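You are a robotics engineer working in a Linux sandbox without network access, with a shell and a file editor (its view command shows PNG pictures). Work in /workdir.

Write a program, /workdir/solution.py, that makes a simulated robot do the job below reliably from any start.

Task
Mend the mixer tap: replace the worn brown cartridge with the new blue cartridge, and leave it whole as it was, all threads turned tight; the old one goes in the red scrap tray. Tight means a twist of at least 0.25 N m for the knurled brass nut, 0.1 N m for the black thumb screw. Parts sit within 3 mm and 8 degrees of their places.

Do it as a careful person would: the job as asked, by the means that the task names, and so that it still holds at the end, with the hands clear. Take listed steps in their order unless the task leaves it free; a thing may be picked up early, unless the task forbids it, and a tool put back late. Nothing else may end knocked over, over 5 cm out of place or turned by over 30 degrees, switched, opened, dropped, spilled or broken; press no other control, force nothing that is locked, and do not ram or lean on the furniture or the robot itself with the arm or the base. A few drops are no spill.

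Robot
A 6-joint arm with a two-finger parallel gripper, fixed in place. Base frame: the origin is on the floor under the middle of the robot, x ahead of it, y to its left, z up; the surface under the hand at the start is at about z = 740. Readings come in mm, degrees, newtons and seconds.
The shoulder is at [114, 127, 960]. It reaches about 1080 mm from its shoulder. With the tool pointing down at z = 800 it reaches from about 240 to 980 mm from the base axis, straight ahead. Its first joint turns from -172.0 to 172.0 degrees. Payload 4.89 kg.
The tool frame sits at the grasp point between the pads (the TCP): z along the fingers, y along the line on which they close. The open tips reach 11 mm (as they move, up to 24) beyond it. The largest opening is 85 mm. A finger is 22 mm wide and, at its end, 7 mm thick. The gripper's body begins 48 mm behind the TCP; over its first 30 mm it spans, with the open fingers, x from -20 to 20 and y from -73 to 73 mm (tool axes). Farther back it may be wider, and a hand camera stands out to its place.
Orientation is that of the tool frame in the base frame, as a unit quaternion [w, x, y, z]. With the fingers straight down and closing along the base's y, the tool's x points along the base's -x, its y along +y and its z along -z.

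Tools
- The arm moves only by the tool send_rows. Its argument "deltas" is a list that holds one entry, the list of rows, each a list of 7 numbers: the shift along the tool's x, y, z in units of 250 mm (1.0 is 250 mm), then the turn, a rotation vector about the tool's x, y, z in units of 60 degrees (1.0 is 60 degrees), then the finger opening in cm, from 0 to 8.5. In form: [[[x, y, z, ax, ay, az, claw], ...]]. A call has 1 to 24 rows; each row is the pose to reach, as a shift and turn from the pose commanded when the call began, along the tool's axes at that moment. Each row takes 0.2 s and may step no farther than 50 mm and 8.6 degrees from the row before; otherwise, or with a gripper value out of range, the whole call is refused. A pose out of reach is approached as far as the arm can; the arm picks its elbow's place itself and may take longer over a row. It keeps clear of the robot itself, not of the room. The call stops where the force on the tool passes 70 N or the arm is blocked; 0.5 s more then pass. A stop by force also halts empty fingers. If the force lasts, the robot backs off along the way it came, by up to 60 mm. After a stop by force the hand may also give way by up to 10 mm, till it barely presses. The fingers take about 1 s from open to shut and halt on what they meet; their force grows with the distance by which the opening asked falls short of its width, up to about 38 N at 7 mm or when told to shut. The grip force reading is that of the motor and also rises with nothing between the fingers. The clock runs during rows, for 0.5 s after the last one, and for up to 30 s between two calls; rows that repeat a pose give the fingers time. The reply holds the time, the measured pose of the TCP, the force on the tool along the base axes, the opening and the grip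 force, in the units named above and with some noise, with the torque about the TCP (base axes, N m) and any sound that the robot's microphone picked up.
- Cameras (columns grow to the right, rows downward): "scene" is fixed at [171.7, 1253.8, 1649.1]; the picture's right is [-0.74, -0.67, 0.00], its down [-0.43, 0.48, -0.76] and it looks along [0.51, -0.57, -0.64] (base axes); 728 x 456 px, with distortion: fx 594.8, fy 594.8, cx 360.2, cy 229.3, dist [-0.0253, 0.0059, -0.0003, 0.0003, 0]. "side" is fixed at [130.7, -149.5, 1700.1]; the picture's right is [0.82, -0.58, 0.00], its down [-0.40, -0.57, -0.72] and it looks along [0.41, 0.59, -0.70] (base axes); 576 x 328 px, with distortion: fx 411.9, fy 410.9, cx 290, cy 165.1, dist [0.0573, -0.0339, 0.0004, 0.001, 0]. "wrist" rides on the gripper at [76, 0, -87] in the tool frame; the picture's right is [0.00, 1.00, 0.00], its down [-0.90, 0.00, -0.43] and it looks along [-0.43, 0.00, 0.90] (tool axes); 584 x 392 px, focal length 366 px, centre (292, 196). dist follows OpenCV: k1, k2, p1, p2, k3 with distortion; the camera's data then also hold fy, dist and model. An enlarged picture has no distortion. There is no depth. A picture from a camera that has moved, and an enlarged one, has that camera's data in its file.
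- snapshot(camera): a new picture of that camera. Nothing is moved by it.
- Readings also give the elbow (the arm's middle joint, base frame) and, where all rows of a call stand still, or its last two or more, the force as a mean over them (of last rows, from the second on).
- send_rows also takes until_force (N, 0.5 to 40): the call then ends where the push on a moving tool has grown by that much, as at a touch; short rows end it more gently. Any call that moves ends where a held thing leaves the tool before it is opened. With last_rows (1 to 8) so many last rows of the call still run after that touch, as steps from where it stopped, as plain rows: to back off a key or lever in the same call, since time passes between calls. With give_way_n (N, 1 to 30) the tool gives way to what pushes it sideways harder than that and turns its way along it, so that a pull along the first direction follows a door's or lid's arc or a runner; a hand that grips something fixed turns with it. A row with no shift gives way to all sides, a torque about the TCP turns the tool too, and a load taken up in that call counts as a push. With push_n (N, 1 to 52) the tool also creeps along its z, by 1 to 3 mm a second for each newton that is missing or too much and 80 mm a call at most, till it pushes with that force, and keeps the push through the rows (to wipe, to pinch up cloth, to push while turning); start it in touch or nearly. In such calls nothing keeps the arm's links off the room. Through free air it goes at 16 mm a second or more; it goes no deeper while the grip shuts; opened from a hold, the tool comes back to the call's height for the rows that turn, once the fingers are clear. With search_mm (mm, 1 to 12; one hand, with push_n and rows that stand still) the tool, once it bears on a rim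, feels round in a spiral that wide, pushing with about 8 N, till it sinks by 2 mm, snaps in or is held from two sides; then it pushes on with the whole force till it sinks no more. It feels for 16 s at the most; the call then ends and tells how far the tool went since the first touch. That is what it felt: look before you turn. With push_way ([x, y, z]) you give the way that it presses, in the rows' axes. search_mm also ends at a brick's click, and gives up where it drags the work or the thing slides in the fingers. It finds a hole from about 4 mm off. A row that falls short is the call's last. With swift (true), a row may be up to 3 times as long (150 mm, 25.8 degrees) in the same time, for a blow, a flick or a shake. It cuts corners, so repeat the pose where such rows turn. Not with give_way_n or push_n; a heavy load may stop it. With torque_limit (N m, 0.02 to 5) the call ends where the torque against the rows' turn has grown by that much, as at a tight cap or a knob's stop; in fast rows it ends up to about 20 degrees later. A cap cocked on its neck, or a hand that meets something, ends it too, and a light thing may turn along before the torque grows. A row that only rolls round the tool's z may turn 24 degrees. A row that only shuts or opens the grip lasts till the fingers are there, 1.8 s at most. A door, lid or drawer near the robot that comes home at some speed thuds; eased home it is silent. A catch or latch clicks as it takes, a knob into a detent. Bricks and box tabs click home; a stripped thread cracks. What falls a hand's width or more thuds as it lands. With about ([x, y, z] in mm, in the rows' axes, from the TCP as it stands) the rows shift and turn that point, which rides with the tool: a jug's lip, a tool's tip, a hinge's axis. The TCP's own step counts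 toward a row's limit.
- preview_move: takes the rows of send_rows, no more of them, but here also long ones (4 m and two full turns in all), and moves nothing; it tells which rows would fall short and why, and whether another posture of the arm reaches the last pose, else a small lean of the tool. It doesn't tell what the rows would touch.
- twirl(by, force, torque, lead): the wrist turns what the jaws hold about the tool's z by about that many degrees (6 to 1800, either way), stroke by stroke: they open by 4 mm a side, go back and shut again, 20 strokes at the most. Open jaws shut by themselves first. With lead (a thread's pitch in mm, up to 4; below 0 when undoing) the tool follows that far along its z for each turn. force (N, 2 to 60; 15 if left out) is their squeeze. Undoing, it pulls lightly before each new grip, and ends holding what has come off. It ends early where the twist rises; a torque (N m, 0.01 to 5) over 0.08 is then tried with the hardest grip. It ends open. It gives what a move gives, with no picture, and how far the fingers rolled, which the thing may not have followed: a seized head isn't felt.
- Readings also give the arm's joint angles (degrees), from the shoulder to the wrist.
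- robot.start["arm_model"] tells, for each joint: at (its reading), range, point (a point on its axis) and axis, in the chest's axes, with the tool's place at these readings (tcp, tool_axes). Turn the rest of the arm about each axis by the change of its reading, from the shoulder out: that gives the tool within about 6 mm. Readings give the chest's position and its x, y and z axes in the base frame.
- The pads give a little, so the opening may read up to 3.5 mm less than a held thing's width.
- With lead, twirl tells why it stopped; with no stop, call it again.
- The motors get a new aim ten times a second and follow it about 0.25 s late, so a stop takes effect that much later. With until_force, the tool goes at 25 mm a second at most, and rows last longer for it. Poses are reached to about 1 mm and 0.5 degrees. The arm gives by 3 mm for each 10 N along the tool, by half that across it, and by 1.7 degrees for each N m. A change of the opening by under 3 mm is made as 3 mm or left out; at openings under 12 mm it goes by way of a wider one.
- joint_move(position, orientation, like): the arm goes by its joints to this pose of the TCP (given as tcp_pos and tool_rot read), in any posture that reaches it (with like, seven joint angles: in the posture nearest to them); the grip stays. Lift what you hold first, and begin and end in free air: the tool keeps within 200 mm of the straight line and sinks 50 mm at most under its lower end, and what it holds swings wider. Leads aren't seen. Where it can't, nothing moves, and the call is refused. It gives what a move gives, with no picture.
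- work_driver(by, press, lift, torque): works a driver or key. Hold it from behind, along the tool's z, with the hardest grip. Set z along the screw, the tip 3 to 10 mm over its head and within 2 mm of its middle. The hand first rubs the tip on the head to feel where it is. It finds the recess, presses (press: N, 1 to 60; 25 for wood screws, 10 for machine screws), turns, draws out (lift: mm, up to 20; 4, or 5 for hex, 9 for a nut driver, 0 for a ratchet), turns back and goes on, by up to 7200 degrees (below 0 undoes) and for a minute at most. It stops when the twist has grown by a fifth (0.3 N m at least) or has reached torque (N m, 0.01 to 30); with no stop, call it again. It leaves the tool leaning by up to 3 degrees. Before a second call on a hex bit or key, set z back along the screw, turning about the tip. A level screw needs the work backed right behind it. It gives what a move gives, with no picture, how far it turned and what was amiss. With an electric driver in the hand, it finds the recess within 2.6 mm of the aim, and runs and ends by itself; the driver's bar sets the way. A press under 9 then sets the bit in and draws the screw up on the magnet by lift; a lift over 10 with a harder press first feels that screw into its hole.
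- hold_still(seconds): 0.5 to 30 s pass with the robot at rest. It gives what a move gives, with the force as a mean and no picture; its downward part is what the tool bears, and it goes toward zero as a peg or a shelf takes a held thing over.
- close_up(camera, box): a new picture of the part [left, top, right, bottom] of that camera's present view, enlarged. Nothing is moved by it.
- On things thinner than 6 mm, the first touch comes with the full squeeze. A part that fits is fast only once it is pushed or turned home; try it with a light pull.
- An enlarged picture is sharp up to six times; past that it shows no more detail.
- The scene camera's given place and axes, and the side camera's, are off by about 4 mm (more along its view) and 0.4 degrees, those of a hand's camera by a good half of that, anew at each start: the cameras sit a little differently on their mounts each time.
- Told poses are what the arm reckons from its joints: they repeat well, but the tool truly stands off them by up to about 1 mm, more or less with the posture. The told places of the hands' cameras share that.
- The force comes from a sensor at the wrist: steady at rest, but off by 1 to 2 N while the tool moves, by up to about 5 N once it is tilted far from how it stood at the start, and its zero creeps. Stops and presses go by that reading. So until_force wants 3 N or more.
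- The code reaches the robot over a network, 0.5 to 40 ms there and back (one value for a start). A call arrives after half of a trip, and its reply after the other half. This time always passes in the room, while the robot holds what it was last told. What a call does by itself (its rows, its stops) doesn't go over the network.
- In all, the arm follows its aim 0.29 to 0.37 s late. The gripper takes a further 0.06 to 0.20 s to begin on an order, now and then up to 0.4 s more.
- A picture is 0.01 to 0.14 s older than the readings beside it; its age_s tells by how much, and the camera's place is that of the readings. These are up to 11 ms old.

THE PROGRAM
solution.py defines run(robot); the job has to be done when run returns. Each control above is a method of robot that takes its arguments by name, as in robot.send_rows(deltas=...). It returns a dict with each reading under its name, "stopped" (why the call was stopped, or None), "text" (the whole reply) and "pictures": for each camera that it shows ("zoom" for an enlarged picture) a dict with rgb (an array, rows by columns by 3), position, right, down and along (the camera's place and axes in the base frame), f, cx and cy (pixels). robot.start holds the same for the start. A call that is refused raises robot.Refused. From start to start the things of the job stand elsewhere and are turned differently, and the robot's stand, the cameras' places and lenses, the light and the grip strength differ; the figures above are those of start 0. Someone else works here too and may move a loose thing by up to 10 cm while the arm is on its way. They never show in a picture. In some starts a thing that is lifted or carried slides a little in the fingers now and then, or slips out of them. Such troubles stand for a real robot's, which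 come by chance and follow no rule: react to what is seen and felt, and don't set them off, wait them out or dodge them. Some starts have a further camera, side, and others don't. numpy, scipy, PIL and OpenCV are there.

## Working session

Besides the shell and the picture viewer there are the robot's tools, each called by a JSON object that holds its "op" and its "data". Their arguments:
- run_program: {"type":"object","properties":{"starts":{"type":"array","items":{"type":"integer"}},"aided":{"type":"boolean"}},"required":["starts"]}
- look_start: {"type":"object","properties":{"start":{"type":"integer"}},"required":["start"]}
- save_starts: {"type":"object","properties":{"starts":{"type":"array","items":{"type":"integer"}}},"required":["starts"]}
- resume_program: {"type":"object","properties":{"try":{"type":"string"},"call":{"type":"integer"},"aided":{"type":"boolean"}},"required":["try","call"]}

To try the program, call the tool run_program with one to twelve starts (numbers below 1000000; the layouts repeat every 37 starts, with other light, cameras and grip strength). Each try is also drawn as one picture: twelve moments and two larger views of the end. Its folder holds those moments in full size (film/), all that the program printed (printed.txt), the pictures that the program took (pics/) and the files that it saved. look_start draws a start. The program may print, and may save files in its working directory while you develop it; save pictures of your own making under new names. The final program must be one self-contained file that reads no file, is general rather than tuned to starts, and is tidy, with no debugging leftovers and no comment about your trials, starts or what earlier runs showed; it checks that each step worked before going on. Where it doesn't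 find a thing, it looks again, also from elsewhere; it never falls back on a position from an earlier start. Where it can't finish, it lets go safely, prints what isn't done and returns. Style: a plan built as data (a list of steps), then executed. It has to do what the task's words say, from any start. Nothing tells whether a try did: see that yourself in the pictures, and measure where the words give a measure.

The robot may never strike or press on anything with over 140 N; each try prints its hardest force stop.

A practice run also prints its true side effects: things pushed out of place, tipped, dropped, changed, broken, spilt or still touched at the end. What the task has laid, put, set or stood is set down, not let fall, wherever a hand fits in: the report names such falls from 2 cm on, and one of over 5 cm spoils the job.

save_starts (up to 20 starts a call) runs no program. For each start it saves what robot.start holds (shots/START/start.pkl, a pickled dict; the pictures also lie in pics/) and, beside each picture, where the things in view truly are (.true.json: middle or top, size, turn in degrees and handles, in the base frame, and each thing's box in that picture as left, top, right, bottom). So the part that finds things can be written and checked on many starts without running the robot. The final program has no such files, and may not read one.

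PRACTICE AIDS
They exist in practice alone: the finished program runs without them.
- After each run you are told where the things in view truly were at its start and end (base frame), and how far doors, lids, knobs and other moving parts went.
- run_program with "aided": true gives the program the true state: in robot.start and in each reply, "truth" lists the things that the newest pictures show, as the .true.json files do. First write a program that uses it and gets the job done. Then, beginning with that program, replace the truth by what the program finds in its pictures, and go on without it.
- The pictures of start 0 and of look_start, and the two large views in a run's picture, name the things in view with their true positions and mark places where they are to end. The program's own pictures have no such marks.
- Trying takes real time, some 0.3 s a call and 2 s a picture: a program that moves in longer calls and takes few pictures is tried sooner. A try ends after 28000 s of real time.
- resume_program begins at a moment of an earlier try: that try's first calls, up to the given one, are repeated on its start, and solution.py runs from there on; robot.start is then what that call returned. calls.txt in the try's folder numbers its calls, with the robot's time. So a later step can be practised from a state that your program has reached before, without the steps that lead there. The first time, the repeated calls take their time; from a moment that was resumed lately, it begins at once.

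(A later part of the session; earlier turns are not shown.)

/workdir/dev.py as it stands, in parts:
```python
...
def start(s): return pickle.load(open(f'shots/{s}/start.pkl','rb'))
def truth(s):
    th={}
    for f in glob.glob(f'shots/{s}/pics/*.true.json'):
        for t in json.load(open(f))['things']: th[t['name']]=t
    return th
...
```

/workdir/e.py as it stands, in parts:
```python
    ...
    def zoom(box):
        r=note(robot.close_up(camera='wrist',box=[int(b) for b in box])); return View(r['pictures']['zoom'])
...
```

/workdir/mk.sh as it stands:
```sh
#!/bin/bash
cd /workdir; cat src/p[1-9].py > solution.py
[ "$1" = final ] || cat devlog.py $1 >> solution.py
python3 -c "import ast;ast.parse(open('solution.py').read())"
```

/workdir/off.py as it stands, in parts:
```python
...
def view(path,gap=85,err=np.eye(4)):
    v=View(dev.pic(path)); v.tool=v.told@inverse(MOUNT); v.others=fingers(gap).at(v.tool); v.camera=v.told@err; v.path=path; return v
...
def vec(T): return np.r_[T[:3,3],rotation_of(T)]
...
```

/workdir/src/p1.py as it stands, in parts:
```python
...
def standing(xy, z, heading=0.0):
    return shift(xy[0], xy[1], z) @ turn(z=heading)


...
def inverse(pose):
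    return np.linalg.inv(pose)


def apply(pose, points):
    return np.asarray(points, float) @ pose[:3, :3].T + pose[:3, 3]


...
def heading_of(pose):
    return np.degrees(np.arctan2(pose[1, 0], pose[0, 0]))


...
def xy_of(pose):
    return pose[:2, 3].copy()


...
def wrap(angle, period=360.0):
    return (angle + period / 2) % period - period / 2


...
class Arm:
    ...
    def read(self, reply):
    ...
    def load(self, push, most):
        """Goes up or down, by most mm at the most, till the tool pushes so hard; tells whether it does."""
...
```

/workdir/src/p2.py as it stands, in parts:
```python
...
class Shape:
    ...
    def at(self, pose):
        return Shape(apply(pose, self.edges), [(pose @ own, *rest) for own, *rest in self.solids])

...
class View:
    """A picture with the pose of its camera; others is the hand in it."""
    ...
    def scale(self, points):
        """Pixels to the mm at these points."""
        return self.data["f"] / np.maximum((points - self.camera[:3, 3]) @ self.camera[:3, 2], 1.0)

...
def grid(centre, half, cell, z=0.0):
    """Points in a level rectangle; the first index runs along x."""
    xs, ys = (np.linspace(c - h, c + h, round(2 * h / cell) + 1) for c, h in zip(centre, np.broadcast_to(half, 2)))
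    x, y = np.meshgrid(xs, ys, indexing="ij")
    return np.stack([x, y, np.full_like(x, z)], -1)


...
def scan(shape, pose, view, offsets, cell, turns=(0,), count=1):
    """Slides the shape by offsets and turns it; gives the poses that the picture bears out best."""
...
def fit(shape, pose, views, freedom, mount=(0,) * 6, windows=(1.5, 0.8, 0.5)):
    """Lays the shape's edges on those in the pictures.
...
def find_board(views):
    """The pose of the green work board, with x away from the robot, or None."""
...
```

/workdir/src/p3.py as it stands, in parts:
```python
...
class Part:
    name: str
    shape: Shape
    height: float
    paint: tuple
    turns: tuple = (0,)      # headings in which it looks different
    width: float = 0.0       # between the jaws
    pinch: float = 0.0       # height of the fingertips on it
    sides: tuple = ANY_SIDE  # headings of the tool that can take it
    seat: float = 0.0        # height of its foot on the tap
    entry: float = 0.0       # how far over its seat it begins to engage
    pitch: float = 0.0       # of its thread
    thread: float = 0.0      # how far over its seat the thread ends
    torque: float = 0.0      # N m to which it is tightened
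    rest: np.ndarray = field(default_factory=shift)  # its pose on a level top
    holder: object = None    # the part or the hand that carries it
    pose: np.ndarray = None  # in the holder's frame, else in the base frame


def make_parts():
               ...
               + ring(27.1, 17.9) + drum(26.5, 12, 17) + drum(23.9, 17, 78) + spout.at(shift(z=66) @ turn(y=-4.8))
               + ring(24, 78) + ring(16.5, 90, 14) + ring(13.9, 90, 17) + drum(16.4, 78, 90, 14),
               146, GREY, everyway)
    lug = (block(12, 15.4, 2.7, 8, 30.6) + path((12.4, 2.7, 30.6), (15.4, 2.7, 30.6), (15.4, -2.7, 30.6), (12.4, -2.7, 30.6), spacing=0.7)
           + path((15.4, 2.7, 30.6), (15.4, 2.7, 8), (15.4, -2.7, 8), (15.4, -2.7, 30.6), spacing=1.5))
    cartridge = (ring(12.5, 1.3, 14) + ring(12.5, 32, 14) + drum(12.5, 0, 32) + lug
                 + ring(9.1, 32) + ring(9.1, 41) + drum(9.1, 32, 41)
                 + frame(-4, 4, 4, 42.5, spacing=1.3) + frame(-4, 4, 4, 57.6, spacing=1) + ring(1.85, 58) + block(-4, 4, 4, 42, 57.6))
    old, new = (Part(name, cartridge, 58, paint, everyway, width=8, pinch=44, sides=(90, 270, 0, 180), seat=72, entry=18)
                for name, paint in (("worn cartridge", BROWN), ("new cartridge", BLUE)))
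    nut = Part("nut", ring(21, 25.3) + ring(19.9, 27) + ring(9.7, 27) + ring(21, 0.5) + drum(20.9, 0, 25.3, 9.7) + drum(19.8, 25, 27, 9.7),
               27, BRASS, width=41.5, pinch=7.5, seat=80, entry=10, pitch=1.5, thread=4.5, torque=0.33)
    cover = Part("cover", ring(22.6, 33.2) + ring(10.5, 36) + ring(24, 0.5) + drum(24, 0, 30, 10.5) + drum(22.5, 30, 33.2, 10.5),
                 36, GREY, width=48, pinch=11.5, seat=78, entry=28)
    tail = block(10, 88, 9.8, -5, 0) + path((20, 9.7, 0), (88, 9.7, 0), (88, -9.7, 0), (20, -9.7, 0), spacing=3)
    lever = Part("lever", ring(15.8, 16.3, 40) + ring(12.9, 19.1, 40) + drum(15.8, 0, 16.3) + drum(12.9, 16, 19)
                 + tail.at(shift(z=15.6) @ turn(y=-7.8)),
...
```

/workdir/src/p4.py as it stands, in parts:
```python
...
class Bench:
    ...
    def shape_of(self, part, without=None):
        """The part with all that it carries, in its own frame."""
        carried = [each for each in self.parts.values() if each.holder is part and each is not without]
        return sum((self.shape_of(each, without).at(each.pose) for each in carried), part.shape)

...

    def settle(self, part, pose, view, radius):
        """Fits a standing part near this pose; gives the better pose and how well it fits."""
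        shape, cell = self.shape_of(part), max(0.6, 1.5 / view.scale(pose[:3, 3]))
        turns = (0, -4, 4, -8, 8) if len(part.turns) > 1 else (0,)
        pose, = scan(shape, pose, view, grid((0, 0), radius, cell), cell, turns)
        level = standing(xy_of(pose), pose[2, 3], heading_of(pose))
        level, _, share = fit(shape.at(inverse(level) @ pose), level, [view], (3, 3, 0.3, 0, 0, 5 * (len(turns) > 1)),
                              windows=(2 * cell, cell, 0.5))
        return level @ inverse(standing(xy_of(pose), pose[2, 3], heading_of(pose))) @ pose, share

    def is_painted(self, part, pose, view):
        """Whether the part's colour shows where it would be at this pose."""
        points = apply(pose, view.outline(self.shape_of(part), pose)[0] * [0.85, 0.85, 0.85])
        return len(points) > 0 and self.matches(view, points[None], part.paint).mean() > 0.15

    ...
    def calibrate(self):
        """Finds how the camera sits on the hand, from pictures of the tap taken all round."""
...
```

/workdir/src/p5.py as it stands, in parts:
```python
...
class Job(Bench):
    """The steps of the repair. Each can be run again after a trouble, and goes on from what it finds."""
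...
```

```bash
cd /workdir && python3 - <<'EOF'
s=open('src/p4.py').read()
a=s.index('    def settle('); b=s.index('    def is_painted(')
s=s[:a]+'''    def settle(self, part, pose, view, radius):
        """Fits a standing part near this pose; gives the better pose and how well it fits."""
        shape, cell = self.shape_of(part), max(0.6, 1.5 / view.scale(pose[:3, 3]))
        turns = (0, -4, 4, -8, 8) if len(part.turns) > 1 else (0,)
        pose, = scan(shape, pose, view, grid((0, 0), radius, cell), cell, turns)
        if part.keyed and cell < 0.7:
            pose, = scan(shape, pose, view, grid((0, 0), 0.9, 0.3), 0.3, range(0, 360, 5))
        level = standing(xy_of(pose), pose[2, 3], 0)
        better, _, share = fit(shape.at(inverse(level) @ pose), level, [view], (3, 3, 0.3, 0, 0, 5 * (len(turns) > 1)),
                               windows=(2 * cell, cell, 0.5))
        return better @ inverse(level) @ pose, share

'''+s[b:]
open('src/p4.py','w').write(s)
s=open('src/p3.py').read()
s=s.replace('''    width: float = 0.0 ''','''    keyed: bool = False      # whether only a small lug tells its heading
    width: float = 0.0 ''').replace("everyway, width=8,","everyway, keyed=True, width=8,")
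open('src/p3.py','w').write(s)
EOF
cat > t10.py <<'EOF'
exec(open('off.py').read())
import pickle
cams,poses=pickle.load(open('cal.pkl','rb'))
class Rb:
    Refused=KeyError
for r in sorted(glob.glob('runs/01[56]_*')):
    T=json.load(open(r+'/truth.json')); s=int(r.split('start')[1]); rb=Rb(); rb.start=dev.start(s); j=Job(rb)
    j.board=find_board([View(q) for n,q in rb.start['pictures'].items() if n!='wrist'])
    W=[view(p) for p in sorted(glob.glob(r+'/pics/*wrist.png'))]; Z=[view(p) for p in sorted(glob.glob(r+'/pics/*zoom.png'))]
    t=T['chrome cover']; j.tap.pose=standing(np.array(t['centre'][:2])+[5,-4],749,t['yaw']-89)
    w=iter(W[2:]); z=iter(Z); j.travel=lambda p:None; j.wide_view=lambda:next(w); j.close_view=lambda p:next(z)
    t0=time.time(); j.calibrate(); t0=time.time()-t0
    p=j.parts['new']; c=T['blue cartridge']; v=Z[3]; v.camera=v.told@j.error
    q,sh=j.settle(p,standing(c['centre'],749,33),v,6)
    print(s,vec(j.error),vec(inverse(cams[r])@j.error),j.tap.pose[:2,3]-t['centre'][:2],f'{t0:.1f}s',apply(q,(1.5,0,29))-c['centre'],round(wrap(heading_of(q)-c['yaw']+90),1),round(sh,2))
EOF
python3 t10.py; ./mk.sh
```

```text
1 [ 0.26  1.02  6.36  0.09  0.05 -0.02] [-0.3  -0.24  1.17  0.05  0.11 -0.08] [-0.47  0.58] 4.1s [0.01 1.32 0.04] 0.6 0.95
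10 [ 3.36 -1.51  0.15  0.14 -0.01 -0.13] [ 0.08  0.16 -0.1   0.07 -0.02  0.1 ] [-0.58 -0.08] 4.1s [-0.09 -0.73  0.17] -0.2 0.94
13 [-1.08  4.22  2.83  0.17 -0.04 -0.02] [-0.1  -0.05 -0.03 -0.    0.03 -0.03] [-0.42  0.63] 4.0s [-0.84  0.67 -0.06] -0.4 0.97
2 [ 2.17 -3.32  5.89  0.12  0.04  0.16] [ 0.32 -0.84  0.9  -0.13 -0.1   0.23] [-0.52  0.5 ] 4.2s [ 0.84  0.28 -0.05] -0.0 0.95
22 [-2.41 -1.04  1.54  0.21  0.05  0.1 ] [-1.08 -0.42  0.34 -0.11  0.36 -0.22] [-0.61  1.89] 4.4s [-0.25  1.75 -0.03] -0.3 0.95
28 [-0.25 -0.07  4.62  0.05 -0.18 -0.17] [ 0.01 -0.75  1.14 -0.09 -0.   -0.  ] [0.83 0.15] 3.9s [0.65 1.19 0.04] 0.8 0.94
32 [-0.43 -1.2  -0.85  0.1  -0.21  0.07] [-0.01 -0.05 -0.41 -0.03  0.01 -0.08] [-0.17  0.78] 3.7s [-4.25 -6.51  0.  ] -30.0 0.0
5 [ 1.84 -0.41  0.34 -0.07 -0.06 -0.04] [ 0.16 -0.33 -0.41 -0.17 -0.05  0.18] [-0.53  0.81] 3.9s [-0.17  0.3  -0.06] -0.4 0.97
6 [ 2.2  -1.63  0.54 -0.01  0.14 -0.06] [-0.14 -0.09  0.36  0.04  0.05 -0.07] [-0.85 -0.46] 3.9s [-0.5  -0.43  0.  ] 0.5 0.98
```

{"op": "run_program", "data": {"starts": [1], "aided": true}}

```text
start 1: the program ran to its end; ended at 774 s after 592 calls; force stops 0; side effects: none; picture: runs/017_start1/film.png
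truly, at the start (base frame, mm): mixer tap middle [752.0, 416.0, 794.0], turned -33.0 degrees; blue cartridge middle [753.0, 253.0, 778.0], turned 113.0 degrees; tap lever middle [749.0, 411.0, 879.0], turned -33.0 degrees; chrome cover middle [769.0, 442.0, 845.0], turned -33.0 degrees; black thumb screw middle [769.0, 442.0, 884.0], turned -33.0 degrees; scrap top [734.0, 169.0, 753.0], turned -80.0 degrees
truly, at the end (base frame, mm): mixer tap middle [752.0, 417.0, 794.0], turned -34.0 degrees; blue cartridge middle [769.0, 441.0, 850.0], turned -32.0 degrees; tap lever middle [750.0, 411.0, 879.0], turned -32.0 degrees; chrome cover middle [769.0, 442.0, 845.0], turned -42.0 degrees; black thumb screw middle [769.0, 442.0, 884.0], turned 167.0 degrees; worn brown cartridge middle [733.0, 169.0, 782.0], turned 2.0 degrees; scrap top [734.0, 170.0, 753.0], turned -80.0 degrees; green work board middle [736.0, 419.0, 754.0], turned -80.0 degrees; red scrap tray middle [734.0, 170.0, 760.0], turned -80.0 degrees
The tap is mended.
```

```bash
cd /workdir; grep -v '  \.' runs/017_start1/log.txt | cut -c1-220 | head -150
```

```text
   0.0 #2   > search tap scrap tray new cartridge
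   3.9 #4       settle tap [767.88 443.06 749.27] h-123 share 0.69
   3.9 #4       settle tap [736.9  435.16 748.89] h-130 share 0.39
   3.9 #4       settle tap [736.94 435.22 748.87] h-131 share 0.37
   3.9 #4       settle tap [844.61 696.64 739.94] h-132 share 0.29
   3.9 #4    < spot True s0.29 tap at [767.88 443.06 749.27] h-123.2 lean0.0 | err[-0.37  2.2   0.27] -0.2 tilt0
   3.9 #4       settle scrap tray [736.01 167.68 748.96] h10 share 0.75
   3.9 #4       settle scrap tray [736.02 167.71 748.97] h10 share 0.75
   3.9 #4       settle scrap tray [730.24 166.75 749.15] h10 share 0.95
   3.9 #4       settle scrap tray [735.06 173.81 748.82] h10 share 0.63
   3.9 #4    < spot True s0.63 scrap tray at [730.24 166.75 749.15] h10.1 lean0.0 | err[-3.76 -2.25  0.15] -179.9 tilt0
   3.9 #4       settle new cartridge [751.74 251.41 748.99] h-157 share 0.62
   3.9 #4       settle new cartridge [745.35 255.8  748.97] h-83 share 0.42
   3.9 #4       settle new cartridge [751.44 251.24 749.01] h21 share 0.70
   3.9 #4       settle new cartridge [727.37 242.89 749.02] h-33 share 0.31
   3.9 #4    < spot True s0.31 new cartridge at [751.44 251.24 749.01] h20.7 lean0.0 | err[-0.15 -1.23  0.01] -2.3 tilt0
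   3.9 #4   > calibrate
  22.6 #16  < cal [ 0.19  1.14  6.6   0.09  0.04 -0.04] tap at [768.54 442.84 749.  ] h-123.0 lean0.0 | err[0.36 1.93 0.  ] -0.0 tilt0
  22.6 #16  > undo thumb screw
  22.6 #16   > locate tap
  30.2 #19       settle tap [768.76 442.7  748.53] h-123 share 0.73
  30.2 #19    < spot True s0.73 tap at [768.76 442.7  748.53] h-122.9 lean0.0 | err[ 0.63  1.76 -0.47] 0.1 tilt0
  30.2 #20      settle tap [768.52 442.49 748.94] h-123 share 0.76
  30.2 #20   < locate  s0.76 tap at [768.52 442.49 748.94] h-123.1 lean0.0 | err[ 0.29  1.61 -0.06] -0.1 tilt0
  30.2 #20   > surround thumb screw
  75.7 #42   > is_fast
  80.2 #46   < is_fast True
  89.6 #50   > is_fast
  94.4 #54   < is_fast False
  98.0 #57  > take lever
  98.0 #57   > locate tap
 102.6 #61       settle tap [768.5  442.39 749.1 ] h-123 share 0.66
 102.6 #61    < spot True s0.66 tap at [768.5  442.39 749.1 ] h-122.7 lean0.0 | err[0.46 1.39 0.1 ] 0.3 tilt0
 102.6 #62      settle tap [768.55 442.39 748.97] h-122 share 0.65
 102.6 #62   < locate  s0.65 tap at [768.55 442.39 748.97] h-122.5 lean0.0 | err[ 0.6   1.34 -0.03] 0.5 tilt0
 102.6 #62   > surround lever
 112.3 #67   > lift lever
 115.3 #69    > inspect lever
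 115.3 #70    < inspect True s0.92 lever at [768.28 443.01 903.71] h-122.9 lean2.1 rel[  0.13  -0.5  -25.99  -0.78   1.81  -0.57] | err[-0.62  0.87  2.02] 0.1 tilt4
 115.3 #70  > lay_aside lever
 117.7 #72   > set_down lever
 122.5 #75    > inspect lever
 122.5 #76    < inspect True s0.89 lever at [650.04 485.9  772.08] h-91.3 lean19.5 rel[ -1.87  -0.12 -27.22  -0.26   5.29  -0.41] | err[-0.01  1.66 -1.45] 0.7 tilt18
 128.4 #80  > take cover
 128.4 #80   > locate tap
 132.6 #84       settle tap [768.51 442.86 748.87] h-122 share 0.71
 132.6 #84    < spot True s0.71 tap at [768.51 442.86 748.87] h-122.1 lean0.0 | err[ 0.71  1.72 -0.13] 0.9 tilt0
 132.6 #85      settle tap [768.75 442.98 748.45] h-122 share 0.77
 132.6 #85   < locate  s0.77 tap at [768.75 442.98 748.45] h-122.3 lean0.0 | err[ 0.89  1.87 -0.55] 0.7 tilt0
 132.6 #85   > surround cover
 148.2 #97   > lift cover
 151.9 #99    > inspect cover
 151.9 #100   < inspect True s0.95 cover at [768.7  443.61 896.19] h-122.3 lean0.6 rel[  0.33  -0.48 -33.51  -0.1   -0.52  29.94] | err[-0.17  1.73 -0.81] 0.7 tilt0
 151.9 #100 > lay_aside cover
 154.2 #102  > set_down cover
 157.4 #104   > inspect cover
 157.4 #105   < inspect True s0.90 cover at [688.46 551.61 769.  ] h-118.1 lean0.1 rel[  0.29  -0.36 -33.5    0.02  -0.42  29.94] | err[-0.51  1.62 -1.  ] 8.9 tilt0
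 163.1 #109 > undo nut
 163.1 #109  > locate tap
 165.9 #112      settle tap [769.09 442.88 748.64] h-122 share 0.79
 165.9 #112   < spot True s0.79 tap at [769.09 442.88 748.64] h-122.3 lean0.0 | err[ 1.2   1.79 -0.36] 0.7 tilt0
 165.9 #112      settle cover [688.44 551.25 748.98] h-118 share 0.85
 165.9 #112   < spot True s0.85 cover at [688.44 551.25 748.98] h-118.1 lean0.0 | err[-0.56  0.25 -0.02] 8.9 tilt0
 165.9 #113     settle tap [769.12 442.93 748.64] h-122 share 0.88
 165.9 #113  < locate  s0.88 tap at [769.12 442.93 748.64] h-122.2 lean0.0 | err[ 1.29  1.8  -0.36] 0.8 tilt0
 165.9 #113  > surround nut
 218.2 #140  > is_fast
 224.2 #145  < is_fast False
 224.2 #145 > lift nut
 227.0 #147  > inspect nut
 227.0 #148  < inspect True s0.96 nut at [768.41 442.99 899.1 ] h-122.2 lean0.8 rel[  -0.99    0.45  -30.      1.02   -0.54 -129.78] | err[-0.79  1.03 -0.4 ] 119.8 tilt0
 227.0 #148 > lay_aside nut
 231.3 #151  > set_down nut
 234.6 #153   > inspect nut
 234.6 #154   < inspect True s0.98 nut at [823.63 303.36 769.09] h62.4 lean0.2 rel[  -0.58   -0.48  -29.82    1.03   -0.62 -129.78] | err[-0.35  1.31 -0.41] 120.4 tilt1
 240.2 #158 > take worn cartridge
 240.2 #158  > locate tap
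 243.3 #161      settle tap [768.83 443.11 748.43] h-123 share 0.84
 243.3 #161   < spot True s0.84 tap at [768.83 443.11 748.43] h-122.8 lean0.0 | err[ 0.72  2.15 -0.57] 0.2 tilt0
 243.3 #161      settle nut [824.35 302.5  748.98] h62 share 0.85
 243.3 #161   < spot True s0.85 nut at [824.35 302.5  748.98] h62.4 lean0.0 | err[ 0.35  1.5  -0.52] 120.4 tilt0
 243.3 #161      settle cover [688.11 551.53 749.  ] h-118 share 0.87
 243.3 #161   < spot True s0.87 cover at [688.11 551.53 749.  ] h-118.1 lean0.0 | err[-0.89  0.53 -0.  ] 8.9 tilt0
 243.3 #162     settle tap [768.88 443.05 748.59] h-123 share 0.89
 243.3 #162  < locate  s0.89 tap at [768.88 443.05 748.59] h-122.7 lean0.0 | err[ 0.85  2.05 -0.41] 0.3 tilt0
 243.3 #162  > surround worn cartridge
 259.6 #176  > lift worn cartridge
 262.5 #178   > inspect worn cartridge
 262.5 #179   < inspect True s0.90 worn cartridge at [768.73 442.59 861.45] h-123.3 lean0.6 rel[ -0.17   0.22 -67.85   0.88   0.13  89.15] | err[-0.2   0.64  0.45] -0.3 tilt0
 262.5 #179 > locate scrap tray
 266.3 #182     settle nut [823.46 301.99 748.85] h62 share 0.86
 266.3 #182  < spot True s0.86 nut at [823.46 301.99 748.85] h62.4 lean0.0 | err[-0.54  0.99 -0.65] 120.4 tilt0
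 266.3 #182     settle new cartridge [751.41 253.29 748.92] h25 share 0.91
 266.3 #182  < spot True s0.91 new cartridge at [751.41 253.29 748.92] h25.1 lean0.0 | err[-0.23  0.92 -0.08] 2.1 tilt0
 266.3 #182     settle scrap tray [733.78 170.29 748.86] h10 share 1.00
 266.3 #182  < spot True s1.00 scrap tray at [733.78 170.29 748.86] h10.2 lean0.0 | err[-0.22  1.29 -0.14] -179.8 tilt0
 266.3 #183    settle scrap tray [733.97 170.33 748.69] h10 share 1.00
 266.3 #183 < locate  s1.00 scrap tray at [733.97 170.33 748.69] h10.2 lean0.0 | err[-0.03  1.33 -0.31] -179.8 tilt0
 266.3 #183 > set_down worn cartridge
 269.7 #185  > inspect worn cartridge
 269.7 #186  < inspect True s0.99 worn cartridge at [734.16 171.37 772.45] h-88.0 lean0.2 rel[ -0.51   0.12 -67.95   0.64  -0.17  89.17] | err[0.29 0.84 0.44] 0.0 tilt1
 275.4 #190 > locate worn cartridge
 277.6 #193     settle worn cartridge [733.23 170.87 752.63] h-87 share 0.89
 277.6 #193  < spot True s0.89 worn cartridge at [733.23 170.87 752.63] h-87.0 lean0.0 | err[ 0.31  1.37 -0.37] 1.0 tilt0
 277.6 #193     settle nut [823.51 302.02 749.03] h62 share 0.83
 277.6 #193  < spot True s0.83 nut at [823.51 302.02 749.03] h62.4 lean0.0 | err[-0.49  1.02 -0.47] 120.4 tilt0
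 277.6 #193     settle new cartridge [751.38 253.54 748.92] h20 share 0.87
 277.6 #193  < spot True s0.87 new cartridge at [751.38 253.54 748.92] h19.9 lean0.0 | err[-0.21  1.06 -0.08] -3.1 tilt0
 277.6 #193     settle scrap tray [736.96 171.03 748.58] h10 share 0.75
 277.6 #193  < spot True s0.75 scrap tray at [736.96 171.03 748.58] h10.3 lean0.0 | err[ 2.96  2.03 -0.42] -179.7 tilt0
 277.6 #194    settle worn cartridge [733.48 170.86 752.6 ] h-87 share 0.99
 277.6 #194 < locate  s0.99 worn cartridge at [733.48 170.86 752.6 ] h-87.5 lean0.0 | err[ 0.54  1.36 -0.4 ] 0.5 tilt0
 277.6 #194 > offer new cartridge
 277.6 #194  > take new cartridge
 277.6 #194   > locate new cartridge
 281.3 #196       settle worn cartridge [733.84 170.66 752.61] h-88 share 0.90
 281.3 #196    < spot True s0.90 worn cartridge at [733.84 170.66 752.61] h-87.8 lean0.0 | err[ 0.89  1.16 -0.39] 0.2 tilt0
 281.3 #196       settle new cartridge [751.89 253.4  749.07] h26 share 0.80
 281.3 #196    < spot True s0.80 new cartridge at [751.89 253.4  749.07] h26.4 lean0.0 | err[0.24 1.07 0.07] 3.4 tilt0
 281.3 #197      settle new cartridge [751.97 253.44 748.8 ] h24 share 0.96
 281.3 #197   < locate  s0.96 new cartridge at [751.97 253.44 748.8 ] h23.7 lean0.0 | err[ 0.35  1.05 -0.2 ] 0.7 tilt0
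 281.3 #197   > surround new cartridge
 299.0 #211   > lift new cartridge
 302.1 #213    > inspect new cartridge
 302.1 #214    < inspect True s0.95 new cartridge at [752.46 253.19 860.65] h22.7 lean0.2 rel[ -0.47  -0.4  -69.05  -0.28   0.14 -90.97] | err[-0.17  0.89 -0.36] -0.3 tilt0
 302.1 #214  > locate tap
 306.8 #217      settle tap [768.69 443.03 748.57] h-123 share 0.74
 306.8 #217   < spot True s0.74 tap at [768.69 443.03 748.57] h-123.0 lean0.0 | err[ 0.53  2.12 -0.43] 0.0 tilt0
 306.8 #218     settle tap [768.48 443.16 748.44] h-122 share 0.93
 306.8 #218  < locate  s0.93 tap at [768.48 443.16 748.44] h-122.4 lean0.0 | err[ 0.55  2.09 -0.56] 0.6 tilt0
 308.6 #219  > inspect new cartridge
 308.6 #220  < inspect True s0.99 new cartridge at [768.15 443.62 860.27] h-123.2 lean0.3 rel[ -1.56   0.17 -69.43  -0.1    0.03 -91.55] | err[-0.71  1.51 -0.73] -1.2 tilt0
 322.8 #231  > inspect new cartridge
 322.8 #232  < inspect True s0.98 new cartridge at [768.77 443.56 818.93] h-122.0 lean1.4 rel[ -1.17   0.18 -70.97   0.77  -1.4  -91.55] | err[-1.63  1.61 -2.08] -1.0 tilt0
 331.7 #239 > check_seat new cartridge
 331.7 #239  > locate tap
 333.7 #242      settle tap [768.67 443.27 748.98] h-122 share 0.71
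 333.7 #242   < spot True s0.71 tap at [768.67 443.27 748.98] h-122.3 lean0.0 | err[ 0.82  2.15 -0.02] 0.7 tilt0
 333.7 #243     settle tap [768.39 443.29 748.46] h-122 share 0.73
 333.7 #243  < locate  s0.73 tap at [768.39 443.29 748.46] h-122.2 lean0.0 | err[ 0.56  2.16 -0.54] 0.8 tilt0
 333.7 #243  > inspect new cartridge
 333.7 #244  < inspect True s0.94 new cartridge at [768.37 443.67 819.88] h-121.2 lean0.1 rel[-0.31 -0.22 71.43  0.1  -0.04  1.06] | err[-1.44  1.43 -1.12] -0.2 tilt0
 333.7 #244 > offer nut
 333.7 #244  > take nut
 333.7 #244   > locate nut
 338.4 #247       settle nut [824.34 301.64 749.  ] h62 share 0.78
 338.4 #247    < spot True s0.78 nut at [824.34 301.64 749.  ] h62.4 lean0.0 | err[ 0.34  0.64 -0.5 ] 120.4 tilt0
 338.4 #248      settle nut [824.4  301.73 748.99] h62 share 0.90
 338.4 #248   < locate  s0.90 nut at [824.4  301.73 748.99] h62.4 lean0.0 | err[ 0.4   0.73 -0.51] 120.4 tilt0
 338.4 #248   > surround nut
```

```bash
cd /workdir && wc -l src/*.py && grep -v '  \.' runs/017_start1/log.txt | cut -c1-220 | tail -n +150 | grep -v settle | head -120
```

```text
  225 src/p1.py
  265 src/p2.py
   72 src/p3.py
  231 src/p4.py
  403 src/p5.py
 1196 total
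 338.4 #248   > surround nut
 353.9 #261   > lift nut
 357.1 #263    > inspect nut
 357.1 #264    < inspect True s0.99 nut at [823.29 301.48 896.24] h62.4 lean0.8 rel[   1.     -0.33  -33.16    1.3    -0.58 -120.24] | err[ 0.48  1.44 -0.26] 119.4 tilt0
 357.1 #264  > locate tap
 358.9 #266   < spot True s0.76 tap at [769.37 443.02 747.99] h-123.1 lean0.0 | err[ 1.15  2.14 -1.01] -0.1 tilt0
 358.9 #267  < locate  s0.76 tap at [769.24 443.   748.79] h-122.8 lean0.0 | err[ 1.16  2.03 -0.21] 0.2 tilt0
 361.2 #268  > inspect nut
 361.2 #269  < inspect True s0.99 nut at [768.49 442.3  896.72] h82.6 lean0.3 rel[   0.99   -0.54  -32.87    1.34   -0.64 -120.24] | err[-0.54  1.23  0.22] 119.6 tilt1
 374.4 #279  > inspect nut
 374.4 #280  < inspect True s0.93 nut at [768.61 442.79 833.34] h82.6 lean1.0 rel[   1.57   -0.48  -32.84    2.62   -1.16 -120.22] | err[-0.17  0.87 -0.16] 119.6 tilt0
 377.1 #282 > tighten nut
 377.1 #282  > locate tap
 379.1 #285   < spot True s0.72 tap at [769.02 443.14 749.03] h-122.3 lean0.0 | err[0.15 2.03 0.03] 0.7 tilt0
 379.1 #285   < spot True s0.83 cover at [688.16 551.42 748.99] h-118.1 lean0.0 | err[-0.84  0.42 -0.01] 8.9 tilt0
 379.1 #286  < locate  s0.81 tap at [769.   443.1  749.22] h-122.3 lean0.0 | err[0.13 1.99 0.22] 0.7 tilt0
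 379.1 #286  > surround nut
 472.5 #341  > wind_up nut
 497.2 #366  < wind_up False
 498.0 #367  > wind_up nut
 505.0 #374  < wind_up True
 509.2 #377  > check_seat nut
 509.2 #377   > locate tap
 510.4 #379    < spot True s0.77 tap at [769.03 443.9  749.05] h-123.6 lean0.0 | err[0.58 2.17 0.05] -0.6 tilt0
 510.4 #379    < spot True s0.70 cover at [688.36 551.96 748.94] h-118.1 lean0.0 | err[-0.64  0.96 -0.06] 8.9 tilt0
 510.4 #379    < spot True s0.65 lever at [649.95 483.09 753.32] h-91.0 lean16.0 | err[0.27 1.01 0.2 ] 1.0 tilt16
 510.4 #380   < locate  s0.85 tap at [769.09 443.88 749.23] h-123.2 lean0.0 | err[0.81 2.04 0.23] -0.2 tilt0
 510.4 #380   > inspect nut
 510.4 #381   < inspect True s0.93 nut at [768.86 443.51 829.19] h-123.2 lean0.9 rel[ 0.43  0.01 79.96  0.14 -0.84  0.  ] | err[-0.06  1.7   0.68] -73.2 tilt0
 510.4 #381 > offer cover
 510.4 #381  > take cover
 510.4 #381   > locate cover
 514.0 #383    < spot True s0.86 cover at [688.39 552.01 748.95] h-118.1 lean0.0 | err[-0.61  1.01 -0.05] 8.9 tilt0
 514.0 #384   < locate  s0.84 cover at [688.4  552.33 748.42] h-118.1 lean0.0 | err[-0.6   1.33 -0.58] 8.9 tilt0
 514.0 #384   > surround cover
 529.5 #397   > lift cover
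 532.6 #399    > inspect cover
 532.6 #400    < inspect True s0.90 cover at [688.21 553.04 897.85] h-118.1 lean0.5 rel[ -0.51  -0.26 -33.05   0.11  -0.5   29.94] | err[ 0.34  1.15 -1.15] 8.9 tilt0
 532.6 #400  > locate tap
 534.5 #402   < spot True s0.67 tap at [769.49 443.65 749.23] h-124.1 lean0.0 | err[0.83 2.06 0.23] -1.1 tilt0
 534.5 #403  < locate  s0.80 tap at [769.38 443.62 748.88] h-123.2 lean0.0 | err[ 1.12  1.77 -0.12] -0.2 tilt0
 537.1 #404  > inspect cover
 537.1 #405  < inspect True s0.95 cover at [768.62 443.84 897.83] h-123.1 lean0.1 rel[ -0.34  -0.51 -32.87   0.03  -0.52  29.94] | err[ 0.65  1.83 -1.17] 8.9 tilt0
 550.0 #412  > inspect cover
 550.0 #413  < inspect True s0.90 cover at [769.6  443.64 827.34] h-123.1 lean0.4 rel[ -0.43  -0.36 -33.16  -0.06  -0.64  29.94] | err[ 0.71  1.63 -0.66] 8.9 tilt0
 560.1 #420 > is_fast
 563.4 #423 < is_fast True
 566.0 #425 > check_seat cover
 566.0 #425  > locate tap
 568.0 #428   < spot True s0.67 tap at [769.05 443.67 748.82] h-122.4 lean0.0 | err[ 1.12  1.61 -0.18] 0.6 tilt0
 568.0 #429  < locate  s0.72 tap at [769.05 443.74 748.74] h-123.1 lean0.0 | err[ 0.82  1.87 -0.26] -0.1 tilt0
 568.0 #429  > inspect cover
 568.0 #430  < inspect True s0.83 cover at [768.82 443.44 826.29] h-123.1 lean0.7 rel[ 0.38 -0.04 77.55 -0.31 -0.63 -0.  ] | err[ 0.01  1.55 -0.71] 8.9 tilt0
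 568.0 #430 > offer lever
 568.0 #430  > take lever
 568.0 #430   > locate lever
 571.1 #432    < spot True s0.86 lever at [649.95 483.09 753.53] h-91.9 lean16.0 | err[-0.35  1.03  0.4 ] 0.1 tilt16
 571.1 #433   < locate  s0.82 lever at [649.86 483.36 753.43] h-91.9 lean16.0 | err[-0.43  1.3   0.31] 0.1 tilt16
 571.1 #433   > surround lever
 587.5 #447   > lift lever
 590.7 #449    > inspect lever
 590.7 #450    < inspect True s0.80 lever at [648.92 484.19 904.06] h-92.3 lean17.6 rel[ -0.66   0.41 -26.85   0.75   1.66  -0.23] | err[-0.87  2.06 -1.16] -1.3 tilt16
 590.7 #450  > locate tap
 592.9 #452   < spot True s0.64 tap at [769.33 443.42 748.85] h-122.0 lean0.0 | err[ 1.59  1.23 -0.15] 1.0 tilt0
 592.9 #453  < locate  s0.66 tap at [769.2  443.59 748.52] h-123.6 lean0.0 | err[ 0.79  1.84 -0.48] -0.6 tilt0
 595.7 #454  > inspect lever
 595.7 #455  < inspect True s0.88 lever at [767.32 443.4  903.54] h-123.8 lean0.6 rel[  0.11  -0.31 -26.98   0.47   0.99  -0.53] | err[-1.87  1.19 -0.56] -1.8 tilt1
 609.7 #466  > inspect lever
 609.7 #467  < inspect True s0.62 lever at [768.89 442.93 864.64] h-123.1 lean1.0 rel[  0.99  -0.63 -26.29  -0.34   0.46   0.18] | err[-1.79  1.37  1.52] -3.1 tilt2
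 620.6 #475 > check_seat lever
 620.6 #475  > locate tap
 622.7 #478   < spot True s0.69 tap at [769.32 443.71 748.24] h-123.2 lean0.0 | err[ 0.06  1.86 -0.76] -0.2 tilt0
 622.7 #479  < locate  s0.77 tap at [769.13 443.51 748.65] h-123.1 lean0.0 | err[-0.11  1.64 -0.35] -0.1 tilt0
 622.7 #479  > inspect lever
 622.7 #480  < inspect True s0.97 lever at [770.04 443.95 864.38] h-121.0 lean3.4 rel[ -0.87   0.52 115.73   0.91   3.27   2.13] | err[-0.35  1.13 -0.22] 1.0 tilt4
 622.7 #480 > tighten thumb screw
 622.7 #480  > locate tap
 626.5 #482   < spot True s0.71 tap at [769.23 443.45 748.56] h-122.6 lean0.0 | err[ 0.22  1.44 -0.44] 0.4 tilt0
 626.5 #483  < locate  s0.71 tap at [769.02 443.36 748.76] h-122.7 lean0.0 | err[-0.02  1.36 -0.24] 0.3 tilt0
 626.5 #483  > surround thumb screw
 724.6 #542  > wind_up thumb screw
 733.5 #551  < wind_up False
 734.4 #552  > wind_up thumb screw
 764.9 #583  < wind_up True
 768.6 #586  > check_seat thumb screw
 768.6 #586   > locate tap
 769.8 #588    < spot True s0.69 tap at [769.28 443.68 748.27] h-123.0 lean0.0 | err[ 1.12  1.76 -0.73] 1.0 tilt0
 769.8 #589   < locate  s0.77 tap at [769.22 443.64 748.5 ] h-122.4 lean0.0 | err[ 1.32  1.56 -0.5 ] 1.6 tilt0
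 769.8 #589   > inspect thumb screw
 769.8 #590   < inspect True s0.75 thumb screw at [768.8  443.47 872.85] h-122.4 lean0.6 rel[  0.37  -0.27 124.36  -0.32  -0.52   0.  ] | err[-0.1   1.52 -0.15] 160.6 tilt0
```

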